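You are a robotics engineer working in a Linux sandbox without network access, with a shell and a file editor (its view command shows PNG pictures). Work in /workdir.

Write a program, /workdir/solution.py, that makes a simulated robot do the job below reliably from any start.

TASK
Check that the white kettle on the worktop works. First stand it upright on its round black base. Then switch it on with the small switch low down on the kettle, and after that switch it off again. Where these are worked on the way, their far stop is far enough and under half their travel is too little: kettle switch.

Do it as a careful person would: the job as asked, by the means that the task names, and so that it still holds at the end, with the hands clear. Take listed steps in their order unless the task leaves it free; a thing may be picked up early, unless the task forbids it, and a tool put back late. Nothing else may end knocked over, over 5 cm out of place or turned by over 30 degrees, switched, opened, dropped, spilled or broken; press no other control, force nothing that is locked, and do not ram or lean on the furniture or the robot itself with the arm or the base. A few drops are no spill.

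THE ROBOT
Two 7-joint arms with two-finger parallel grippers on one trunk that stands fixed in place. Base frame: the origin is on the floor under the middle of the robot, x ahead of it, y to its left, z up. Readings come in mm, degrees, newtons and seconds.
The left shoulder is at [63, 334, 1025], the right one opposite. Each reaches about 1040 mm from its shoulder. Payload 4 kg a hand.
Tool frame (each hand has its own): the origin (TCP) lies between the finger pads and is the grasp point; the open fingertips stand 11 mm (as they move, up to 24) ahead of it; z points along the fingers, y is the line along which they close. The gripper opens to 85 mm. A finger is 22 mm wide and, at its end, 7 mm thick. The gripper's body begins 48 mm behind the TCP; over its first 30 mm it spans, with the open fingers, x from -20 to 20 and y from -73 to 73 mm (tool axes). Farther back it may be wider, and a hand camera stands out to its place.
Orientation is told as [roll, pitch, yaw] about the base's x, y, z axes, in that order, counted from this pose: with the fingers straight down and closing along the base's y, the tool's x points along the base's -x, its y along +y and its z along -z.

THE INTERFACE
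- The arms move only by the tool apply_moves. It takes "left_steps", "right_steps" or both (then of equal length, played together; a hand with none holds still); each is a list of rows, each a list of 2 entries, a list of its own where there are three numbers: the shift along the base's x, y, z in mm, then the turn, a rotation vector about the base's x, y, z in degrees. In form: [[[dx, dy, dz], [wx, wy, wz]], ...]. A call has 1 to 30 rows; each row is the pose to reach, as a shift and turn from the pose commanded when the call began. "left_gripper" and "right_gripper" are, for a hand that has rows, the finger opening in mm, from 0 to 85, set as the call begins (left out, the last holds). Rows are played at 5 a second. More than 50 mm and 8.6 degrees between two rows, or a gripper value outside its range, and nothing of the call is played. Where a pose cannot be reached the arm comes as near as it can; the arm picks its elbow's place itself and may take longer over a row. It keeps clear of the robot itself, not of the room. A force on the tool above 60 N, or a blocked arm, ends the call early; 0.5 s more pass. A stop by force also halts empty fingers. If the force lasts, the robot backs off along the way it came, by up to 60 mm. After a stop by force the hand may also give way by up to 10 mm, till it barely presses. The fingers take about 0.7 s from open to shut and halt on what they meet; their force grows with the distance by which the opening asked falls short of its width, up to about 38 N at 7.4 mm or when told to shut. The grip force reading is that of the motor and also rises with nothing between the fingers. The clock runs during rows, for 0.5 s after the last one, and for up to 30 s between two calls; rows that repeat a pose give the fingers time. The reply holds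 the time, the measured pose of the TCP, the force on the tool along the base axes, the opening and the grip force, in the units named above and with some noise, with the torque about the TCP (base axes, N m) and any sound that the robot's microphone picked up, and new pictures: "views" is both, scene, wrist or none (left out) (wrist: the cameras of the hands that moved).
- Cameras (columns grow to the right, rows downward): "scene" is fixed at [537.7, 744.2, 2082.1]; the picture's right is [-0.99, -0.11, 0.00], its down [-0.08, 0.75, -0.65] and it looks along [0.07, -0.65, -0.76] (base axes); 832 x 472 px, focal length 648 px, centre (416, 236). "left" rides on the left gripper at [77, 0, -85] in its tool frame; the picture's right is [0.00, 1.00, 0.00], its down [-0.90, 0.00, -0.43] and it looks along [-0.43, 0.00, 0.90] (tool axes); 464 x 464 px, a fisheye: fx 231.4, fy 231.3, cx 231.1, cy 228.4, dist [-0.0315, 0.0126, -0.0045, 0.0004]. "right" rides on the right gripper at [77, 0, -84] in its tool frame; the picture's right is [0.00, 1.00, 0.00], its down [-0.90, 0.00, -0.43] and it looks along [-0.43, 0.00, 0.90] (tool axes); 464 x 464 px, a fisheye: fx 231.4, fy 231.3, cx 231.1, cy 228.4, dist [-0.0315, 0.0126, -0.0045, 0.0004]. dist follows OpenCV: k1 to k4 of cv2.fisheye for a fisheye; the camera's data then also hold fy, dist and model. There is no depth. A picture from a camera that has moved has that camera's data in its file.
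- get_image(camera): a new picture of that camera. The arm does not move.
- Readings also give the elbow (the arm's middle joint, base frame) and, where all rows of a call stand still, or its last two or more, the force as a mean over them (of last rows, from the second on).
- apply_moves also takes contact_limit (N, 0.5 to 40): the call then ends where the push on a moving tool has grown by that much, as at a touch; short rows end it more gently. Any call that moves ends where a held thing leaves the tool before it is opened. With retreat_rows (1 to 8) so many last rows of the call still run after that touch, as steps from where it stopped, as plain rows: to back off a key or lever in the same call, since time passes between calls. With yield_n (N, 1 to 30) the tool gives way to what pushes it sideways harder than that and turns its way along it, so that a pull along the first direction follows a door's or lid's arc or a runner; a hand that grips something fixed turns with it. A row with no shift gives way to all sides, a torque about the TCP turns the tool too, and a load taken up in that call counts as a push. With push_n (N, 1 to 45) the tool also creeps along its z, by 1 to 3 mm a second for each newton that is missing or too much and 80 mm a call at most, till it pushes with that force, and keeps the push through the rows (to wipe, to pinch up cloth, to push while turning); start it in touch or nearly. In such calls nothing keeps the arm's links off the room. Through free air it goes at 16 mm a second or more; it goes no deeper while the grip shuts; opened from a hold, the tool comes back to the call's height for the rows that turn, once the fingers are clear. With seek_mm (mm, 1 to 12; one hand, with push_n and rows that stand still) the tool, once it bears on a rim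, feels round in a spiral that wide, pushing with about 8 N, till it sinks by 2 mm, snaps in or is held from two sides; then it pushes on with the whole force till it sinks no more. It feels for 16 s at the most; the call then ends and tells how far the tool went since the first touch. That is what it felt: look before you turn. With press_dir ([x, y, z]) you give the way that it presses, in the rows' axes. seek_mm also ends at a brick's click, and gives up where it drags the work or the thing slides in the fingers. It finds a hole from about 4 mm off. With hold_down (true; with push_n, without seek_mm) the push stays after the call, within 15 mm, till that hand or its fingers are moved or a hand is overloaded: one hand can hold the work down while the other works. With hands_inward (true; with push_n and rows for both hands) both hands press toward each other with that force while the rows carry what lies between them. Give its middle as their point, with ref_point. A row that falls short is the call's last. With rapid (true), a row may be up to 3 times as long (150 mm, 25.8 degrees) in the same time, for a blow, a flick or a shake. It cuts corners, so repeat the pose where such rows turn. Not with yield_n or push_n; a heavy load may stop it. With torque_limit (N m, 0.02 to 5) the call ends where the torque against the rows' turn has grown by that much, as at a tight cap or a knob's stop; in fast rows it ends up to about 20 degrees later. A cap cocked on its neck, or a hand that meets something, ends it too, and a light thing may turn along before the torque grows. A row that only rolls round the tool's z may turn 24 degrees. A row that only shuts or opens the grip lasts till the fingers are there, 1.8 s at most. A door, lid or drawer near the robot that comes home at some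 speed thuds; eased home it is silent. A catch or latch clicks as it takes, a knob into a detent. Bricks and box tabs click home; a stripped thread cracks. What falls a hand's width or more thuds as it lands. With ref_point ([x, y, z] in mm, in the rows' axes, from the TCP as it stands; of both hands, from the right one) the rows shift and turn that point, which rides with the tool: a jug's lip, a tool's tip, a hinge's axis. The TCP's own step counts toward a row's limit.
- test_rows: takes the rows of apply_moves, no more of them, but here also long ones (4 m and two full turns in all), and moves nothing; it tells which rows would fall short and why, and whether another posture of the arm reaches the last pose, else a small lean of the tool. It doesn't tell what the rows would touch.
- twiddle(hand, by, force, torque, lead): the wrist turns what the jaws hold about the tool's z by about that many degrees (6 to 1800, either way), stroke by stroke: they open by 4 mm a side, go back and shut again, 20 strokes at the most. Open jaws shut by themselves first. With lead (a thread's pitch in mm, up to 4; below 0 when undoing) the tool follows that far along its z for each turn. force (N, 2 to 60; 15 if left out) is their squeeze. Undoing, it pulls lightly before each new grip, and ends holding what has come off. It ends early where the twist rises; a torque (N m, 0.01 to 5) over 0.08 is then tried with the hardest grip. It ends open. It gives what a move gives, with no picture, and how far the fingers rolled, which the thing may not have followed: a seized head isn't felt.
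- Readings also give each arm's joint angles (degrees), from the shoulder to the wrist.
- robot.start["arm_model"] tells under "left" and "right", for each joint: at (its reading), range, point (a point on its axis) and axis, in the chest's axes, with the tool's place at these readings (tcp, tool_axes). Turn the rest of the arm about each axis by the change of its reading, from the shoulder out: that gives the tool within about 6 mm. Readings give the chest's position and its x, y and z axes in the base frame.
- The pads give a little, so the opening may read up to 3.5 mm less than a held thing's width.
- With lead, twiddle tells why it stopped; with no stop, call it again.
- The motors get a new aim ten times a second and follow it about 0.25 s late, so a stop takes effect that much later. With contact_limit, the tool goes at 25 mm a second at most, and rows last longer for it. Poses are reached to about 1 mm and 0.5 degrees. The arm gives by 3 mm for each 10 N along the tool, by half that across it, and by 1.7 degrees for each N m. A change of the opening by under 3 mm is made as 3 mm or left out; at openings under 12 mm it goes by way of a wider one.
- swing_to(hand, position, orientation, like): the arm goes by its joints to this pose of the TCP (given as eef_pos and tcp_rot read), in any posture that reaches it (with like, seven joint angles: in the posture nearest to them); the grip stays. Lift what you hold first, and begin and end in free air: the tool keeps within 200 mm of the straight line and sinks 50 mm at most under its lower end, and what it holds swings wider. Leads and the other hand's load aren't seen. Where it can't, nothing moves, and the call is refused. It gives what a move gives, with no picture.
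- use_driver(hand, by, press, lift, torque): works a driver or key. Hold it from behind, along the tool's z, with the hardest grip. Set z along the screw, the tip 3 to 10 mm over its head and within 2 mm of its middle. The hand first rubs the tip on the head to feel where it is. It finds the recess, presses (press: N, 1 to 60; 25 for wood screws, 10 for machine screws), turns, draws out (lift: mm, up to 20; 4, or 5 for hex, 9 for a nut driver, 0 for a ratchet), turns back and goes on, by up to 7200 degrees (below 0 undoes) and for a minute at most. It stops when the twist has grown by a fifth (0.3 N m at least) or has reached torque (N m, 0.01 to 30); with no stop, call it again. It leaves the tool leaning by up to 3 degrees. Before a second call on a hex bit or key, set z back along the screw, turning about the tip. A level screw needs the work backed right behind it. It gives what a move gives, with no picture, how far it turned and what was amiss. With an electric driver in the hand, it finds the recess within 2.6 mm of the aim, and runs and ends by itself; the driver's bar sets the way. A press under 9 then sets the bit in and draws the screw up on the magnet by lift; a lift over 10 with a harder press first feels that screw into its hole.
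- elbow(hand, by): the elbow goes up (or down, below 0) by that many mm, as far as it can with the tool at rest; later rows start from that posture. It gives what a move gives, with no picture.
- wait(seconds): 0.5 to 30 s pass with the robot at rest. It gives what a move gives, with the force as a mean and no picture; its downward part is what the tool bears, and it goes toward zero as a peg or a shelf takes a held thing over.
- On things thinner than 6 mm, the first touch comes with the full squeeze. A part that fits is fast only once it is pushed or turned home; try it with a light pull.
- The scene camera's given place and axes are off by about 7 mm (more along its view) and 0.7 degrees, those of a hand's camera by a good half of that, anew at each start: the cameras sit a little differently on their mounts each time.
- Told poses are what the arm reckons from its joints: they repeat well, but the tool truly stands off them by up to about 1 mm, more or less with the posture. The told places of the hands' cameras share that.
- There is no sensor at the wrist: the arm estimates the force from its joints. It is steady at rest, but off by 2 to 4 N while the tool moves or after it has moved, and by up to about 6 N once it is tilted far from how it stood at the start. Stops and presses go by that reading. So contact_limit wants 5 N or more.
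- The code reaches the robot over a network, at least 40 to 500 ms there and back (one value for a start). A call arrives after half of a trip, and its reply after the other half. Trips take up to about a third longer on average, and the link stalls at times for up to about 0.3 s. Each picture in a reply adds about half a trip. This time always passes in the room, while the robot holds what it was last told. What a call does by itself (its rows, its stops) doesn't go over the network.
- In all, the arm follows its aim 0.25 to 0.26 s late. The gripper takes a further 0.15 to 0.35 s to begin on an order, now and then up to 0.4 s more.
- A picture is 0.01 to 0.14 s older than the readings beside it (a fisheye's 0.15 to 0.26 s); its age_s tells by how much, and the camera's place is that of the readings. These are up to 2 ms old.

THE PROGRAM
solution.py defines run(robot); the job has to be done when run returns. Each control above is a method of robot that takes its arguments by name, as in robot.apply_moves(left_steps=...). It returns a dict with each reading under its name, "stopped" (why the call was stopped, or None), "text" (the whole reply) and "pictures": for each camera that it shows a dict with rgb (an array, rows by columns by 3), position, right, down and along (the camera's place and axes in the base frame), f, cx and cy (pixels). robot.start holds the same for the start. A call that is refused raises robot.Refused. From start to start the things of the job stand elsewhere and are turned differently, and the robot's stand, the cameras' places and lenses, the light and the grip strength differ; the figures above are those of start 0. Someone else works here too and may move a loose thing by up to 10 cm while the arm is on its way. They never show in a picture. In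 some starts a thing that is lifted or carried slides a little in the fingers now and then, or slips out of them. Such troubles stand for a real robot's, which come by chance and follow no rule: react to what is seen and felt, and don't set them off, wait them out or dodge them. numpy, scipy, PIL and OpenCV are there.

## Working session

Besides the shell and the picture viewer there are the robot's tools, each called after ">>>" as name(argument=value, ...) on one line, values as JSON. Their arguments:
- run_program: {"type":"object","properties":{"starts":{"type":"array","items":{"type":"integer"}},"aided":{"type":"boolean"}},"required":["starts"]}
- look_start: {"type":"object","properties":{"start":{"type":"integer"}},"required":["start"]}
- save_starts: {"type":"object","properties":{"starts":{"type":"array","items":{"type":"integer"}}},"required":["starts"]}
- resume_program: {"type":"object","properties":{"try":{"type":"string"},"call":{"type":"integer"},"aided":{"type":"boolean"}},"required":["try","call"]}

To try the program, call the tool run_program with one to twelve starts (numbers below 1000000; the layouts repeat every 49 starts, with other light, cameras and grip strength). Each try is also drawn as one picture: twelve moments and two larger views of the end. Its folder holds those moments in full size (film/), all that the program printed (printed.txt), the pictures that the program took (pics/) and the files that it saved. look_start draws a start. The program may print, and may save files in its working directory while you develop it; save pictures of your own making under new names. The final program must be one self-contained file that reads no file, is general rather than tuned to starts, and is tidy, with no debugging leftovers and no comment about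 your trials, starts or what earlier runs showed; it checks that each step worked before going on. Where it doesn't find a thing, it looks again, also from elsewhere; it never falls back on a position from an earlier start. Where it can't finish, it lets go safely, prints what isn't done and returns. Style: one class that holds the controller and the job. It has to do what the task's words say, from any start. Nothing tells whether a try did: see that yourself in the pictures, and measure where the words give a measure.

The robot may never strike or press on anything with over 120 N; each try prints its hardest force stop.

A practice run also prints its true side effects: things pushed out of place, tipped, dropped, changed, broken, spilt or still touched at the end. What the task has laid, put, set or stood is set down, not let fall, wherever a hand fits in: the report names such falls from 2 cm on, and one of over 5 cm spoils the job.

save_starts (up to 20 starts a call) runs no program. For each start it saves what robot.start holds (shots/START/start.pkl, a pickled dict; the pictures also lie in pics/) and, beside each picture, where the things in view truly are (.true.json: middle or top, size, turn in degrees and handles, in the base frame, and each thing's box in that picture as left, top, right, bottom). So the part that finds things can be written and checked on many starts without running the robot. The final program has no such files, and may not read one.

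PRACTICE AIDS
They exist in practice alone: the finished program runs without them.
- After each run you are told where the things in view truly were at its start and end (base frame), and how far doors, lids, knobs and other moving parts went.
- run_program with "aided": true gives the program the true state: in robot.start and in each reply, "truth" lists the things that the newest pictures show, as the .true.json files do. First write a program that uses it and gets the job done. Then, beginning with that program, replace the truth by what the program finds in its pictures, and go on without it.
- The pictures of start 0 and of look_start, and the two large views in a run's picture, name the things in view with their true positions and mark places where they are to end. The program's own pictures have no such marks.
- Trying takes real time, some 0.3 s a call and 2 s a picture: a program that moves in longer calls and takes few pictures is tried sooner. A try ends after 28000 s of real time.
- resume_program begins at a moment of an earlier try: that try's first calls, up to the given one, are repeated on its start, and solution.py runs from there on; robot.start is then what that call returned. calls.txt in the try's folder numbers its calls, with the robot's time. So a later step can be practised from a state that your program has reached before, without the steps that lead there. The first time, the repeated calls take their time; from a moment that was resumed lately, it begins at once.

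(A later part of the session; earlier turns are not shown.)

```bash
cd /workdir && cat src/plan.py
```

```text
# ---------------------------------------------------------------- planning
# A motion's room is the least that it keeps from any limit, scaled so that AMPLE is comfortable and 0 is none.

OPEN = 50.
HIGH = WORKTOP + 380.
CARRY_HEIGHT = 38.
CARRY_GRASP = shift(88, 0, 153) @ aim(180, 0)
SLIPS = np.array([(0, -7), (0, 7), (-8, 0), (0, -15), (-8, -10), (0, 15), (-16, 0), (0, -24), (-16, -18)])
OPEN_HAND = hand_balls(OPEN)
LATTICE_STEP, YAWS = 25., np.arange(0, 360, 10)
AMPLE = 12.


@functools.lru_cache()
def turning_grasps():
    """Pinches on the handle's top bar from all sides that the kettle leaves free, the firmest first."""
    r, dip, lean, roll, short = np.array([(r, dip, lean, roll, short) for r in (88, 96, 104) for dip in range(0, 131, 10)
                                          for lean in range(-90, 91, 10) for roll in (0, 180) for short in (0, 12)]).T
    grasps = shift(r, 0, 179) @ turn('x', lean) @ aim(180, dip) @ turn('z', roll) @ shift(z=-short)
    room = np.min([clearance({'kettle': shift()}, grasps @ shift(z=-back), OPEN_HAND) for back in (0, 15, 30, 45)], 0)
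    shut = hand_balls(2 * HANDLE_RADIUS)
    room = np.minimum(room, (jug_distance(place(grasps, shut[:, :3])) - shut[:, 3]).min(-1) + 2)
    order = np.argsort(abs(lean) / 15 + short - np.minimum(room, 10))
    return grasps[order[room[order] > 3]]


def switch_grasp(angle, dip):
    """A pinch on the sides of the paddle when it stands at that angle."""
    return switch_frame(angle) @ shift(44, 0, 0) @ aim(180, dip) @ shift(z=-10)


def way_up(hand, T):
    """Poses from T up to a safe height. A level hand rises straight, any other tips with the arm about the shoulder."""
    if abs(T[2, 2]) < 0.25:
        return route([T, shift(z=max(HIGH - T[2, 3], 1)) @ T], 30)
    arm = T[:3, 3] - SHOULDER[hand]
    rise = np.arcsin(np.clip(np.array([arm[2], HIGH - SHOULDER[hand][2]]) / np.linalg.norm(arm), -1, 1))
    angle = max(np.degrees(rise[1] - rise[0]), 1)
    steps = np.linspace(0, angle, int(np.radians(angle) * np.linalg.norm(arm) / 30) + 2)[:, None]
    return shift(*SHOULDER[hand]) @ spin(steps * unit(np.cross(arm, UP))) @ shift(*-SHOULDER[hand]) @ T


def way_out(hand, grasp, back=45.):
    """Poses from a grasp back along the fingers and then up."""
    clear = grasp @ shift(z=-back)
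    return np.concatenate([route([grasp, clear], 15), way_up(hand, clear)[1:]])


def price(room):
    return 1 + (AMPLE / np.maximum(room, 0.05)) ** 2


def posture_room(hand, joints, things):
    """The room that postures leave to the joints and to the arm's links."""
    _, elbow, wrist, _ = arm_pose(hand, joints)
    links = distance(without(things, 'base'), link_points(hand, elbow, wrist)[..., 2:, :]).min(-1)
    return np.minimum(joint_room(joints), links - LINK_RADIUS - 10)


def load_room(hand, joints):
    """The room that postures leave to the motors while the hand holds the kettle.

    Neither the shoulder nor one wrist joint alone can hold it far out, so they have to be askew to the load.
    """
    return 250 * (1 - abs(joint_torques(hand, *arm_pose(hand, joints)) / JOINT_STRENGTH).max(-1))


def hand_room(poses, things):
    """The room that the open hand has among everything but the kettle."""
    near = {name: things[name] for name in ('worktop', 'base')}
    return np.minimum(0.6 * clearance(without(things, 'kettle', *near), poses, OPEN_HAND),
                      4 * clearance(near, poses, OPEN_HAND) - 8)


def kettle_room(poses, things):
    """The room that the kettle has among the things. It may leave a tight place in which it stands."""
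    room = np.inf
    for name, pose in without(things, 'kettle', 'worktop').items():
        gap, now = (clearance({name: pose}, T, KETTLE_BALLS) for T in (poses, things['kettle']))
        room = np.minimum(room, (gap + max(4 - now, 0)) * (2 if name in ('base', 'wall') else 0.6))
    return room


def way_room(way, things):
    """The room that the hand has on a way out of a grasp."""
    off_kettle = clearance({'kettle': things['kettle']}, way[2:], OPEN_HAND).min()
    return min(hand_room(way, things).min(), 6 * off_kettle - 6)


def track_room(hand, tracks, things):
    """The room that an arm has along runs of postures. There is none where its wrist has to whirl round."""
    smooth = abs(np.diff(tracks[..., 4:], axis=-2)).max((-1, -2)) < 40
    return np.where(smooth, posture_room(hand, tracks, things).min(-1), -50)


def postures_along(hand, path, things, need):
    """The best postures for the empty hand's path, and their room.

    The elbow is taken to keep its swivel. Where that comes near the needed room, the way that it drifts is worked out.
    """
    tracks = solve_arm(hand, path[None], POSTURES[:, :1, None], POSTURES[:, 1:])[0]
    room = track_room(hand, tracks, things)
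    if room.max() > need - 3:
        tracks = track_arm(hand, tracks[:, 0], path)
        room = track_room(hand, tracks, things)
    inward = np.maximum(POSTURES[:, 0] * np.sign(SHOULDER[hand][1]), 0)
    liking = -0.06 * abs(POSTURES[:, 0]) - 0.1 * inward - 0.01 * abs(tracks[:, 0, 4:]).sum(1)
    best = np.argmax(np.minimum(room, 25) + liking + 100 * (room > need))
    return tracks[best], room[best]


def rough_room(hand, paths):
    """For each of many paths, how much room the joints have along it at best."""
    return joint_room(solve_arm(hand, paths[None], POSTURES[:, :1, None, None], POSTURES[:, 1:, None])[0]).min(2).max(0)


def plan_switch(things, roughly=False):
    """The hand, and its dip, with the most room to work the switch."""
    plans = [{'room': 0.}]
    for hand in HANDS:
        for dip in (46, 40, 53):
            stroke = things['kettle'] @ switch_grasp(np.linspace(0, SWITCH_TRAVEL + 4, 4), dip)
            way = way_out(hand, stroke[0])
            room = min(way_room(way, things), hand_room(stroke, things).min(), 2 * AMPLE - abs(dip - 46))
            if room > plans[-1]['room']:
                postures, free = postures_along(hand, np.concatenate([way[::-1], stroke[1:]]), things, 500 if roughly else 0)
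                if free > plans[-1]['room']:
                    plans.append({'do': 'switch', 'hand': hand, 'dip': dip, 'postures': postures, 'room': min(room, free)})
    return plans[-1]


def plan_stroke(things, angle, need):
    """A pinch with which one hand can turn the kettle about its own axis by that angle."""
    poses = things['kettle'] @ turn('z', np.linspace(0, angle, int(abs(angle) / 6) + 2))
    for grasps in np.array_split(turning_grasps(), 12):
        strokes = poses @ grasps[:, None]
        rooms = {hand: rough_room(hand, strokes[:, [0, len(poses) // 2, -1]]) for hand in HANDS}
        for i, hand in ((i, hand) for i in range(len(grasps)) for hand in HANDS if rooms[hand][i] > need):
            way_in, way_off = way_out(hand, strokes[i, 0]), way_out(hand, strokes[i, -1])
            if min(hand_room(strokes[i], things).min(), way_room(way_in, things),
                   way_room(way_off, {**things, 'kettle': poses[-1]})) > need:
                path = np.concatenate([way_in[::-1], strokes[i, 1:], way_off[1:]])
                postures, room = postures_along(hand, path, without(things, 'kettle'), need)
                if room > need:
                    return {'do': 'turn', 'hand': hand, 'grasp': grasps[i], 'postures': postures, 'angle': angle}
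    return None


def plan_turn(things, angle):
    """A turn of the kettle where it stands, by that angle or by a part of it."""
    parts = [angle] + [angle * share for share in (0.6, 0.35) if abs(angle) > 40]
    return next(filter(None, (plan_stroke(things, part, need) for need in (AMPLE, 7, 3) for part in parts)), None)


def plan_carry(hand, things, poses, postures, onto_base):
    """The carrying of the kettle through poses and postures, with the hand's ways to it and from it."""
    swivels = swivel_of(hand, postures)
    way_in, way_off = (solve_arm(hand, way_out(hand, kettle @ CARRY_GRASP), swivels[end], np.sign(postures[end, 5]))[0]
                       for end, kettle in ((0, things['kettle']), (-1, shift(z=onto_base * SEAT - CARRY_HEIGHT) @ poses[-1])))
    return {'do': 'carry', 'hand': hand, 'grasp': CARRY_GRASP, 'postures': np.concatenate([way_in[::-1], postures, way_off]),
            'route': poses, 'swivels': swivels, 'onto base': onto_base}


def seat_of(base, yaw):
    """The kettle's pose on the base."""
    return standing(*base[:2, 3], yaw, SEAT)


def lifted_from(poses):
    return standing(poses[..., 0, 3], poses[..., 1, 3], yaw_of(poses), CARRY_HEIGHT)


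def lattice(things):
    """A grid for the kettle that holds its own spot, as the first, and the base's, as the second.

    Gives the cells, the kettle's poses in them, yaw by yaw, and whether it may be stood there.
    No spot lies nearer than these two to the worktop's edge.
    """
    start, goal, inward = things['kettle'][:2, 3], things['base'][:2, 3], things['wall'][:2, 0]
    span, along = np.linalg.norm(goal - start), unit(goal - start + 1e-3)
    count = int(span / LATTICE_STEP) + 1
    cells = [(0, 0), (count, 0)]
    cells = np.array(cells + [(i, j) for i in range(-2, count + 3) for j in range(-6, 7) if (i, j) not in cells])
    ahead = np.interp(cells[:, 0], (-2, 0, count, count + 2), (-2 * LATTICE_STEP, 0, span, span + 2 * LATTICE_STEP))
    spots = start + np.outer(ahead, along) + np.outer(cells[:, 1] * LATTICE_STEP, (-along[1], along[0]))
    depth = (spots - start) @ inward
    stops = (cells % 2 == 0).all(1) & (abs(cells[:, 1]) <= 2) & (depth > 30) & (np.linalg.norm(spots - goal, axis=1) > 185)
    poses = standing(spots[:, :1], spots[:, 1:], yaw_of(things['kettle']) + YAWS)
    poses[0], poses[1], stops[:2] = things['kettle'] @ turn('z', YAWS), shift(z=SEAT) @ poses[1], True
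    keep = depth > min(0, depth[1]) - 1
    return cells[keep], poses[keep], stops[keep]


def holds(hand, things, cells, poses, stops):
    """The ways in which a hand can hold the kettle over the lattice.

    Gives for each the spot, the yaw and the posture, the price of taking the kettle up or leaving it so,
    and the pairs of them that are one step apart, with that step's price.
    The elbow keeps to one side, where it can be steered. Over the base the arm may sag, as the base then bears the kettle.
    """
    lifted = lifted_from(poses)
    swivels = POSTURES[abs(POSTURES[:, 0]) > 15]
    bend = solve_arm(hand, lifted @ CARRY_GRASP, 0, 1)[0][..., 3]
    spot, yaw = np.nonzero((bend > JOINT_RANGE[0, 3]) & (bend < JOINT_RANGE[1, 3]))
    room = np.minimum(hand_room(lifted[spot, yaw] @ CARRY_GRASP, things), kettle_room(lifted[spot, yaw], without(things, 'base')))
    joints = solve_arm(hand, lifted[spot, yaw, None] @ CARRY_GRASP, swivels[:, :1], swivels[:, 1])[0]
    pose, swivel = np.nonzero((joint_room(joints) > 0) & (room[:, None] > 0))
    spot, yaw, joints = spot[pose], yaw[pose], joints[pose, swivel]
    load = load_room(hand, joints)
    over_base = np.linalg.norm(poses[spot, 0, :2, 3] - things['base'][:2, 3], axis=1) < 55
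    room = np.min([room[pose], posture_room(hand, joints, without(things, 'kettle')),
                   np.maximum(load, over_base * (2 + load / 8))], 0)
    spot, yaw, swivel, joints, room = (values[room > 0.5] for values in (spot, yaw, swivel, joints, room))

    ends = np.flatnonzero(stops[spot])
    grasps = shift(z=[[0], [0], [225]]) @ poses[spot[ends], yaw[ends]] @ CARRY_GRASP @ shift(z=[[0], [-45], [-45]])
    empty = solve_arm(hand, grasps, swivels[swivel[ends], :1], swivels[swivel[ends], 1])[0]
    free = np.minimum(hand_room(grasps, things), posture_room(hand, empty, without(things, 'kettle'))).min(0)
    taking = np.full(len(spot), np.inf)
    taking[ends] = 4 + 2 * (price(free) + price(room[ends]))

    places = np.column_stack([cells[spot] + 10, yaw, swivels[swivel] * (0.1, 2) + 10])
    a, b = cKDTree(places, boxsize=(999, 999, len(YAWS), 999, 999)).query_pairs(1.8, output_type='ndarray').T
    steps = (0.3 + (np.linalg.norm(joints[a] - joints[b], axis=1) / 15) ** 2) * (price(room[a]) + price(room[b])) / 2
    return spot, yaw, joints, taking, (a, b, steps)


def plan_next(things, seated):
    """The first step on the cheapest way to the kettle standing on its base with the switch in reach, or None.

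    The way leads through a graph whose nodes are the kettle standing, being turned, and being held by either hand.
    """
    cells, poses, stops = lattice(things)
    seat = 0 if seated else 1
    if seated:
        cells, poses, stops = cells[:1], poses[:1], stops[:1]
    stands = np.arange(len(poses) * len(YAWS)).reshape(len(poses), -1)
    turns, done = stands + stands.size, 2 * stands.size
    room = kettle_room(poses, things)
    room[seat] = kettle_room(poses[seat], without(things, 'base'))
    switches = [plan_switch({**things, 'kettle': pose}, roughly=True)['room'] for pose in poses[seat]]
    edges = [(stands[seat], done, 4 * price(np.array(switches))), (stands[stops], turns[stops], 7),
             (turns[stops], np.roll(turns[stops], 1, 1), 0.2 * (price(room) + np.roll(price(room), 1, 1))[stops])]
    held = []
    for hand in () if seated else HANDS:
        spot, yaw, joints, taking, (a, b, steps) = holds(hand, things, cells, poses, stops)
        nodes = done + 1 + len(held) + np.arange(len(spot))
        edges += [(nodes[a], nodes[b], steps), (stands[spot, yaw], nodes, taking + price(room[spot, yaw]))]
        held += zip([hand] * len(spot), spot, yaw, joints)
    a, b, cost = np.concatenate([np.reshape(np.broadcast_arrays(*edge), (3, -1)) for edge in edges], 1)
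    for _ in range(12):
        usable = cost < 2000
        graph = csr_matrix((cost[usable], (a[usable].astype(int), b[usable].astype(int))), (done + 1 + len(held),) * 2)
        onward = dijkstra(graph, False, done, return_predecessors=True)[1]
        way = [0, onward[0]]
        while way[-1] >= stands.size and way[-1] != done:
            way.append(onward[way[-1]])
        if way[1] < 0:
            break
        if way[1] > done:
            hands, spot, yaw, joints = map(np.array, zip(*(held[node - done - 1] for node in way[1:-1])))
            return plan_carry(str(hands[0]), things, lifted_from(poses[spot, yaw]), joints, spot[-1] == seat)
        if way[1] == done:
            plan, doubted = plan_switch(things), way
        else:
            plan, doubted = plan_turn(things, wrap(np.diff(YAWS[np.array(way[1:-1]) - stands.size])).sum()), way[1:3]
        if plan and 'do' in plan:
            return plan
        cost[np.isin(a, doubted) & np.isin(b, doubted)] = np.inf
    return None


def room_of(things):
    """The fixed surroundings. The toaster stands square to the wall, some way in front of it."""
    facing = turn('z', yaw_of(things['toaster']) if 'toaster' in things else 0.)
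    behind = {'toaster': 215, 'base': 95, 'kettle': 140}
    depths = [things[name][:3, 3] @ facing[:3, 0] + behind[name] for name in behind if name in things]
    return {'wall': facing @ shift(max(depths, default=900.)), 'worktop': standing(0, 0), 'mast': shift(20)}


def arm_balls(hand, tool, elbow, gap):
    """Spheres that cover a whole arm."""
    links = link_points(hand, elbow, place(tool, np.array([(0, 0, -WRIST_TO_TCP)]))[..., 0, :], 8)
    balls = hand_balls(gap)
    centres = np.concatenate([place(tool, balls[:, :3]), links], -2)
    radii = np.append(balls[:, 3], [LINK_RADIUS] * links.shape[-2])
    return np.concatenate([centres, np.broadcast_to(radii[:, None], centres.shape[:-1] + (1,))], -1)


def arm_room(balls, things, other_arm):
    """How far arms, given as spheres, keep from the things and from the other arm."""
    other_arm = other_arm[other_arm[:, 3] > 20]
    apart = np.linalg.norm(balls[..., None, :3] - other_arm[:, :3], axis=-1) - other_arm[:, 3] - 15
    return (np.minimum(distance(things, balls[..., :3]), apart.min(-1)) - balls[..., 3]).min(-1)


def swing_legs(hand, joints):
    """Cuts a straight way in joint angles into legs along which the tool keeps near a straight line."""
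    points = arm_pose(hand, joints)[0][:, :3, 3]

    def straight(first, last):
        leg = points[first:last + 1]
        return (tube_distance(leg, [leg[0], leg[-1] + 0.01], 0).max() < 140
                and leg[:, 2].min() > min(leg[0, 2], leg[-1, 2]) - 30)

    ends = [0]
    while ends[-1] < len(joints) - 1:
        ends.append(next(last for last in range(len(joints) - 1, ends[-1], -1) if straight(ends[-1], last)))
    return list(joints[ends[1:]])


def plan_swings(hand, start, goal, things, other_arm, chance, direct=True):
    """Postures through which an arm gets from one posture to another through free air, or None."""
    def room(joints):
        return arm_room(arm_balls(hand, *arm_pose(hand, joints)[:2], 85), things, other_arm)

    def free(a, b):
        joints = np.linspace(a, b, int(abs(b - a).max() / 6) + 2)
        return joints if room(joints).min() > need else None

    need = min(35, room(np.array([start, goal])).min() - 3)
    way = free(start, goal) if direct else None
    if way is not None:
        return swing_legs(hand, way)
    options = []
    for _ in range(300):
        via = start + chance.uniform(0, 1, 7) * (goal - start) + chance.normal(0, 1, 7) * (15, 12, 15, 15, 15, 40, 15)
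        high = arm_pose(hand, via)[0][2, 3] > HIGH - 60
        if high and joint_room(via) > 8 and -25 < via[1] < 80 and abs(via).max() < 170 and room(via) > need:
            ways = free(start, via), free(via, goal)
            if all(way is not None for way in ways):
                options.append(swing_legs(hand, ways[0]) + swing_legs(hand, ways[1]))
        if len(options) > 3:
            break
    return min(options, key=len, default=None)


def lookouts(hand, target, things, other_arm):
    """Postures from which a hand sees the target and is out of the other arm's way, the best first."""
    side = np.sign(SHOULDER[hand][1])
    spots = np.array([(x, side * y, z) for x in (470, 390, 310, 230) for y in (290, 170, 420, 550) for z in (HIGH, HIGH + 90)])
    bearings = np.degrees(np.arctan2(target[1] - spots[:, 1], target[0] - spots[:, 0]))
    poses = shift(*spots.T) @ aim(bearings, np.array([40, 55])[:, None])
    joints, elbows, _ = solve_arm(hand, poses, np.zeros((2, 1, 1, 1)), np.array([1, -1])[:, None, None])
    rooms = arm_room(arm_balls(hand, poses, elbows[0], 85), things, other_arm)
    merit = np.minimum(rooms, 80) + np.minimum(joint_room(joints), 25) - 0.04 * np.linalg.norm(spots - target, axis=1)
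    merit -= 12 * (abs(spots[:, 1]) < 200) + 0.05 * abs(joints[..., 4]) + 100 * (joint_room(joints) < 6) + 100 * (joints[..., 1] < -25)
    return joints.reshape(-1, 7)[np.argsort(-merit.ravel())[:4]]
```

```bash
cd /workdir && cat src/geo.py && cat mk.sh && cat dev/exp11.py && ls dev
```

```text
"""Stand the kettle on its base, switch it on, and switch it off again.

Lengths are in mm, angles in degrees, and a pose is a 4x4 matrix in the robot's base frame.
"""
import functools
import warnings

import cv2
import numpy as np
from scipy.sparse import csr_matrix
from scipy.sparse.csgraph import dijkstra
from scipy.spatial import cKDTree
from scipy.spatial.transform import Rotation

HANDS = ('left', 'right')
OTHER = {'left': 'right', 'right': 'left'}
UP = np.array([0., 0., 1.])

# The arms.
SHOULDER = {'left': np.array([60., 330., 1025.]), 'right': np.array([60., -330., 1025.])}
SHOULDER_BALLS = np.array([(60, y, z, 55) for y in (330, -330) for z in range(745, 1026, 56)], float)
JOINT_SIGN = {'left': np.array([-1, 1, 1, 1, 1, 1, 1]), 'right': np.array([1, 1, -1, 1, -1, 1, -1])}
UPPER_ARM, FOREARM, WRIST_TO_TCP, LINK_RADIUS = 420.8, 314.4, 309.5, 52.
JOINT_RANGE = np.array([(-175, -45, -175, 6, -175, -117, -175), (175, 126, 175, 145, 175, 117, 175)])
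POSTURES = np.array([(swivel, flip) for swivel in range(-80, 81, 10) for flip in (1, -1)])
ELBOW_STEP = 3.4
JOINT_STRENGTH = np.array([39., 39., 39., 39., 9., 9., 9.])
TOOL_DOWN = np.diag([-1., 1., -1.])

# The things. The kettle's frame lies in the middle of its foot, with x toward the handle.
WORKTOP = 910.
SEAT = 16.
HANDLE = np.array([(58, 0, 179), (96, 0, 179), (114, 0, 171), (122, 0, 153), (126.5, 0, 73),
                   (117, 0, 50), (94, 0, 40), (72, 0, 40)], float)
HANDLE_RADIUS = 11.5
SWITCH_BEARING, SWITCH_PIVOT, SWITCH_TRAVEL = -60., (72., 0., 22.), 14.


# ---------------------------------------------------------------- poses

def unit(v):
    return v / (np.linalg.norm(v, axis=-1, keepdims=True) + 1e-12)


def wrap(angle):
    return (np.asarray(angle) + 180) % 360 - 180


def shift(x=0., y=0., z=0.):
    """Translations; the arguments may be arrays."""
    xyz = np.stack(np.broadcast_arrays(x, y, z), -1)
    T = np.tile(np.eye(4), xyz.shape[:-1] + (1, 1))
    T[..., :3, 3] = xyz
    return T


def spin(rotvec):
    """Rotations by rotation vectors."""
    rotvec = np.asarray(rotvec, float)
    T = np.tile(np.eye(4), rotvec.shape[:-1] + (1, 1))
    R = Rotation.from_rotvec(rotvec.reshape(-1, 3), degrees=True).as_matrix()
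    T[..., :3, :3] = R.reshape(rotvec.shape[:-1] + (3, 3))
    return T


def turn(axis, angle):
    """Rotations about the x, y or z axis."""
    i, j = {'x': (1, 2), 'y': (2, 0), 'z': (0, 1)}[axis]
    sin, cos = np.sin(np.radians(angle)), np.cos(np.radians(angle))
    T = np.tile(np.eye(4), sin.shape + (1, 1))
    T[..., i, i], T[..., i, j], T[..., j, i], T[..., j, j] = cos, -sin, sin, cos
    return T


def aim(bearing, dip):
    """The tool pointing along a bearing and down by dip, with its camera on top."""
    return turn('z', bearing) @ turn('y', np.asarray(dip) - 90.) @ turn('x', 180.)


def standing(x, y, yaw=0., height=0.):
    return shift(x, y, WORKTOP + height) @ turn('z', yaw)


def told_angles(T):
    """A tool's orientation as the robot tells it."""
    with warnings.catch_warnings():
        warnings.simplefilter('ignore')
        return Rotation.from_matrix(T[:3, :3] @ TOOL_DOWN).as_euler('xyz', degrees=True).tolist()


def yaw_of(T):
    return np.degrees(np.arctan2(T[..., 1, 0], T[..., 0, 0]))


def tilt_of(T):
    return np.degrees(np.arccos(np.clip(T[..., 2, 2], -1, 1)))


def place(T, points):
    """Points of the frame T in its parent frame."""
    return points @ np.swapaxes(T[..., :3, :3], -1, -2) + T[..., None, :3, 3]


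def local(T, points):
    """Points of the parent frame in the frame T."""
    return (points - T[:3, 3]) @ T[:3, :3]


def offset(A, B):
    """The shift and the rotation vector that lead from pose A to pose B."""
    turned = Rotation.from_matrix(B[:3, :3] @ A[:3, :3].T).as_rotvec(degrees=True)
    return B[:3, 3] - A[:3, 3], turned


def line(A, B, step=25., angle=6.):
    """Evenly spaced poses from A (left out) to B."""
    moved, turned = offset(A, B)
    count = max(1, int(np.ceil(max(np.linalg.norm(moved) / step, np.linalg.norm(turned) / angle))))
    share = np.arange(1, count + 1)[:, None] / count
    T = spin(share * turned) @ A
    T[:, :3, 3] = A[:3, 3] + share * moved
    return T


def route(poses, step=25., angle=6.):
    """Evenly spaced poses through a list of poses, the first included."""
    return np.concatenate([[poses[0]]] + [line(A, B, step, angle) for A, B in zip(poses, poses[1:])])


def switch_frame(angle):
    """The switch's frame in the kettle's: on its pivot, with x along the paddle."""
    return turn('z', SWITCH_BEARING) @ shift(*SWITCH_PIVOT) @ turn('y', angle)


# ---------------------------------------------------------------- the robot's body

def euler_zyz(M, sign):
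    middle = sign * np.arccos(np.clip(M[..., 2, 2], -1, 1))
    return np.degrees(np.stack([np.arctan2(sign * M[..., 1, 2], sign * M[..., 0, 2]), middle,
                                np.arctan2(sign * M[..., 2, 1], -sign * M[..., 2, 0])], -1))


def solve_arm(hand, T, swivel, flip):
    """Joint angles, elbow and wrist for tool poses, with the elbow swung from upright by swivel."""
    wrist = T[..., :3, 3] - WRIST_TO_TCP * T[..., :3, 2]
    span = np.linalg.norm(wrist - SHOULDER[hand], axis=-1, keepdims=True)
    along = (wrist - SHOULDER[hand]) / span
    span = np.clip(span, UPPER_ARM - FOREARM + 1, UPPER_ARM + FOREARM - 0.01)
    ahead = (UPPER_ARM ** 2 - FOREARM ** 2 + span ** 2) / (2 * span)
    up = unit(UP - along[..., 2:] * along)
    swivel = np.radians(swivel)
    out = np.cos(swivel) * up + np.sin(swivel) * np.cross(along, up)
    elbow = ahead * along + np.sqrt(UPPER_ARM ** 2 - ahead ** 2) * out
    upper, fore = unit(elbow), unit(span * along - elbow)
    hinge = unit(np.cross(upper, fore))
    upper_axes = np.stack([np.cross(hinge, upper), hinge, upper], -1)
    fore_axes = np.stack([np.cross(hinge, fore), hinge, fore], -1)
    first, second = euler_zyz(upper_axes, 1), euler_zyz(upper_axes, -1)
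    joints = np.concatenate([
        np.where((abs(first[..., 2:]) < 130) | (first[..., 1:2] > 35), first, second),
        np.degrees(np.arccos((upper * fore).sum(-1, keepdims=True))),
        euler_zyz(np.swapaxes(fore_axes, -1, -2) @ T[..., :3, :3] * [-1, -1, 1], flip)], -1)
    return joints * JOINT_SIGN[hand], SHOULDER[hand] + elbow, wrist


def arm_pose(hand, joints):
    """Tool poses, elbows, wrists and the joints' axes for joint angles."""
    frames = [shift(*SHOULDER[hand])]
    angles = np.moveaxis(joints * JOINT_SIGN[hand], -1, 0)
    for axis, angle, length in zip('zyzyzyz', angles, (0, 0, UPPER_ARM, FOREARM, 0, 0, WRIST_TO_TCP)):
        frames.append(frames[-1] @ turn(axis, angle))
        frames[-1][..., :3, 3] += length * frames[-1][..., :3, 2]
    axes = np.stack([frame[..., :3, 2 - i % 2] for i, frame in enumerate(frames[1:])], -2) * JOINT_SIGN[hand][:, None]
    return frames[-1] * [-1, -1, 1, 1], frames[3][..., :3, 3], frames[4][..., :3, 3], axes


def swivel_of(hand, joints):
    """How far the elbow is swung from upright, about the line from the shoulder to the wrist."""
    _, elbow, wrist, _ = arm_pose(hand, joints)
    along, out = unit(wrist - SHOULDER[hand]), elbow - SHOULDER[hand]
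    up = unit(UP - along[..., 2:] * along)
    return np.degrees(np.arctan2((out * np.cross(along, up)).sum(-1), (out * up).sum(-1)))


def track_arm(hand, joints, path):
    """The joint angles along a path, which the robot follows from each posture with the least motion."""
    track = [joints]
    for T in np.repeat(path[1:], 2, 0):
        tool, elbow, wrist, axes = arm_pose(hand, joints)
        pivots = np.stack(3 * [SHOULDER[hand] + 0 * elbow] + [elbow] + 3 * [wrist], 1)
        J = np.concatenate([np.cross(axes, tool[:, None, :3, 3] - pivots) / WRIST_TO_TCP, axes], -1)
        error = np.column_stack([(T - tool)[:, :3, 3] / WRIST_TO_TCP, np.cross(tool[:, :3, :3], T[:3, :3], axis=-2).sum(-1) / 2])
        joints = joints + np.degrees(J @ np.linalg.solve(np.swapaxes(J, 1, 2) @ J + 1e-4 * np.eye(6), error[..., None]))[..., 0]
        track.append(joints)
    return np.stack(track[::2], 1)


def joint_torques(hand, tool, elbow, wrist, axes):
    """The torques (N m) that the joints bear while the hand holds the kettle."""
    shoulder = SHOULDER[hand] + 0 * elbow
    links = ((shoulder, elbow, 22.8, 214), (elbow, wrist, 15.8, 158), (wrist, tool[..., :3, 3], 40.3, 238))
    torques = np.zeros(axes.shape[:-1])
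    pivots = np.stack(3 * [shoulder] + [elbow] + 3 * [wrist], -2)
    for (root, tip, weight, middle), joints in zip(links, (3, 4, 7)):
        lever = (root + middle * unit(tip - root))[..., None, :] - pivots
        torques[..., :joints] += weight / 1000 * (lever[..., 0] * axes[..., 1] - lever[..., 1] * axes[..., 0])[..., :joints]
    return torques


def link_points(hand, elbow, wrist, count=5):
    """Points along the upper arm and the forearm."""
    share = np.linspace(0, 1, count + 1)[1:, None]
    elbow, wrist = elbow[..., None, :], wrist[..., None, :]
    return np.concatenate([SHOULDER[hand] + share * (elbow - SHOULDER[hand]), elbow + share * (wrist - elbow)], -2)


def joint_room(joints):
    """How many degrees the joints keep from the ends of their travel."""
    return np.minimum(JOINT_RANGE[1] - joints, joints - JOINT_RANGE[0]).min(-1)


def hand_balls(gap):
    """Spheres (x, y, z, radius) that cover the hand, in the tool frame."""
    half = gap / 2
    out = np.sqrt(57.5 ** 2 - (half - 5.5) ** 2) - 44
    finger = [(x, half + 5, out + z, 6) for x in (-5, 5) for z in (5, -7, -19)]
    finger += [(x, half + 7.5, out - 33.5, 6.5) for x in (-13, 13)]
    finger += [(x, half / 2 + 10, out / 2 - 55, 7) for x in (-13, 13)]
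    finger += [(0, half + 20, out - 40, 14), (0, half / 2 + 40, out - 62, 15), (0, 52, -82, 20),
               (-8, 7, -57, 9), (8, 7, -57, 9), (-16, 14, -84, 22), (16, 14, -84, 22), (80, 8, -98, 27), (60, 25, -150, 33)]
    finger = np.array(finger)
    middle = [(0, 0, -112, 40), (-42, 0, -100, 25), (0, 0, -150, 46), (0, 0, -190, 46),
              (0, 0, -230, 46), (0, 0, -270, 48), (0, 0, -WRIST_TO_TCP, 54)]
    return np.concatenate([finger, finger * [1, -1, 1, 1], middle])


# ---------------------------------------------------------------- distances to the things

def box_distance(p, centre, half):
    d = abs(p - centre) - half
    return np.linalg.norm(np.maximum(d, 0), axis=-1) + np.minimum(d.max(-1), 0)


def can_distance(p, x, radius, top, taper=0.):
    side = np.hypot(p[..., 0] - x, p[..., 1]) - radius + taper * np.clip(p[..., 2], 0, top)
    above = np.maximum(p[..., 2] - top, -p[..., 2])
    return np.hypot(np.maximum(side, 0), np.maximum(above, 0)) + np.minimum(np.maximum(side, above), 0)


def tube_distance(p, chain, radius):
    nearest = np.inf
    for a, b in zip(np.asarray(chain, float), np.asarray(chain, float)[1:]):
        share = np.clip((p - a) @ (b - a) / ((b - a) @ (b - a)), 0, 1)
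        nearest = np.minimum(nearest, np.linalg.norm(p - a - share[..., None] * (b - a), axis=-1))
    return nearest - radius


def jug_distance(p):
    """The distance from the kettle's body and lid."""
    return np.minimum.reduce([can_distance(p, 0, 79, 200, 0.095), can_distance(p, 0, 35, 206), can_distance(p, -13, 12, 226)])


def kettle_distance(p):
    paddle = box_distance(local(turn('z', SWITCH_BEARING), p), (102, 0, 18), (24, 13, 7))
    spout = tube_distance(p, [(-50, 0, 165), (-68, 0, 188)], 14)
    return np.minimum.reduce([jug_distance(p), paddle, spout, tube_distance(p, HANDLE, HANDLE_RADIUS)])


def toaster_distance(p):
    return np.minimum(box_distance(p, (0, 0, 85), (115, 65, 85)) - 20,
                      box_distance(p, (-145, 0, 100), (20, 22, 75)))


DISTANCE = {'kettle': kettle_distance,
            'toaster': toaster_distance,
            'base': lambda p: can_distance(p, 0, 90, 22),
            'mug': lambda p: np.minimum(can_distance(p, 0, 42, 96), box_distance(p, (56, 0, 55), (22, 22, 35))),
            'wall': lambda p: -p[..., 0],
            'worktop': lambda p: p[..., 2],
            'mast': lambda p: np.hypot(p[..., 0], p[..., 1]) - 30}


def distance(things, points):
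    """How far points lie from the nearest of the things."""
    nearest = np.full(points.shape[:-1], 500.)
    for name, pose in things.items():
        nearest = np.minimum(nearest, DISTANCE[name](local(pose, points)))
    return nearest


def clearance(things, T, balls):
    """How far the spheres of a frame at the poses T keep from the things."""
    return (distance(things, place(T, balls[:, :3])) - balls[:, 3]).min(-1)


def without(things, *names):
    return {name: pose for name, pose in things.items() if name not in names}


def kettle_balls():
    """Spheres that cover the kettle's outline."""
    ring = [(r * np.cos(a), r * np.sin(a), z, 10) for r, z in ((68, 10), (62, 80), (56, 150), (52, 195))
            for a in np.radians(np.arange(0, 360, 22.5))]
    paddle = place(turn('z', SWITCH_BEARING), np.array([(120, -7, 22), (120, 7, 22), (102, 0, 22)]))
    bar = np.concatenate([HANDLE[1:-1], np.linspace(HANDLE[3], HANDLE[4], 5)[1:-1]])
    return np.concatenate([ring, [(*p, 7) for p in paddle], [(*p, HANDLE_RADIUS) for p in bar], [(-68, 0, 188, 14)]])


KETTLE_BALLS = kettle_balls()
#!/bin/sh
cd /workdir
if [ "$1" = final ]; then cat src/geo.py src/see.py src/plan.py src/job.py > solution.py
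else cat src/geo.py src/see.py src/plan.py src/job.py dev/truth.py dev/debug.py > solution.py; fi
python3 -m py_compile solution.py
def run(robot):
    j=KettleCheck(robot); j.glance(); h='left'; f=open('log.txt','w')
    j.park('right',np.zeros((0,4)))
    rng=np.random.default_rng(0)
    for T,fl in ((shift(672,60,1300)@aim(-8,0),-1),(shift(850,200,1300)@aim(10,0),-1)):
        j.swing(h,solve_arm(h,T,-45,fl)[0])
        for k in range(45):
            q=j.reading(h,'joint angles'); s=swivel_of(h,q); z=j.reading(h,'elbow')[2]
            by=rng.uniform(2,30)*(1 if abs(s)>rng.uniform(30,60) else -1)
            t=j.state['time']; o=j.call('elbow',hand=h,by=by); q2=j.reading(h,'joint angles')
            print(f"s{s:6.1f} by{by:6.1f} got{j.reading(h,'elbow')[2]-z:6.1f} ds{swivel_of(h,q2)-s:6.1f} dq{np.linalg.norm(q2-q):6.1f} max{abs(q2-q).max():5.1f} t{o['time']-t:.1f}",[l for l in o['text'].split('\n') if not l.startswith(('left_','right_','time','chest'))],file=f)
common.py
debug.py
exp1.py
exp10.py
exp11.py
exp2.py
exp3.py
exp4.py
exp5.py
exp6.py
exp7.py
exp8.py
exp9.py
feas.py
glance.py
ikmodel.py
kin.py
lg.py
lib.py
list.py
map.py
mont.py
par.sh
replay.py
rt.py
see_shape.py
shapefit.py
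t1.py
t2.py
t3.py
t4.py
t5.py
t6.py
t7.py
t8.py
torque.py
truth.py
vt.py
why.py
worlds.pkl
z.py
```

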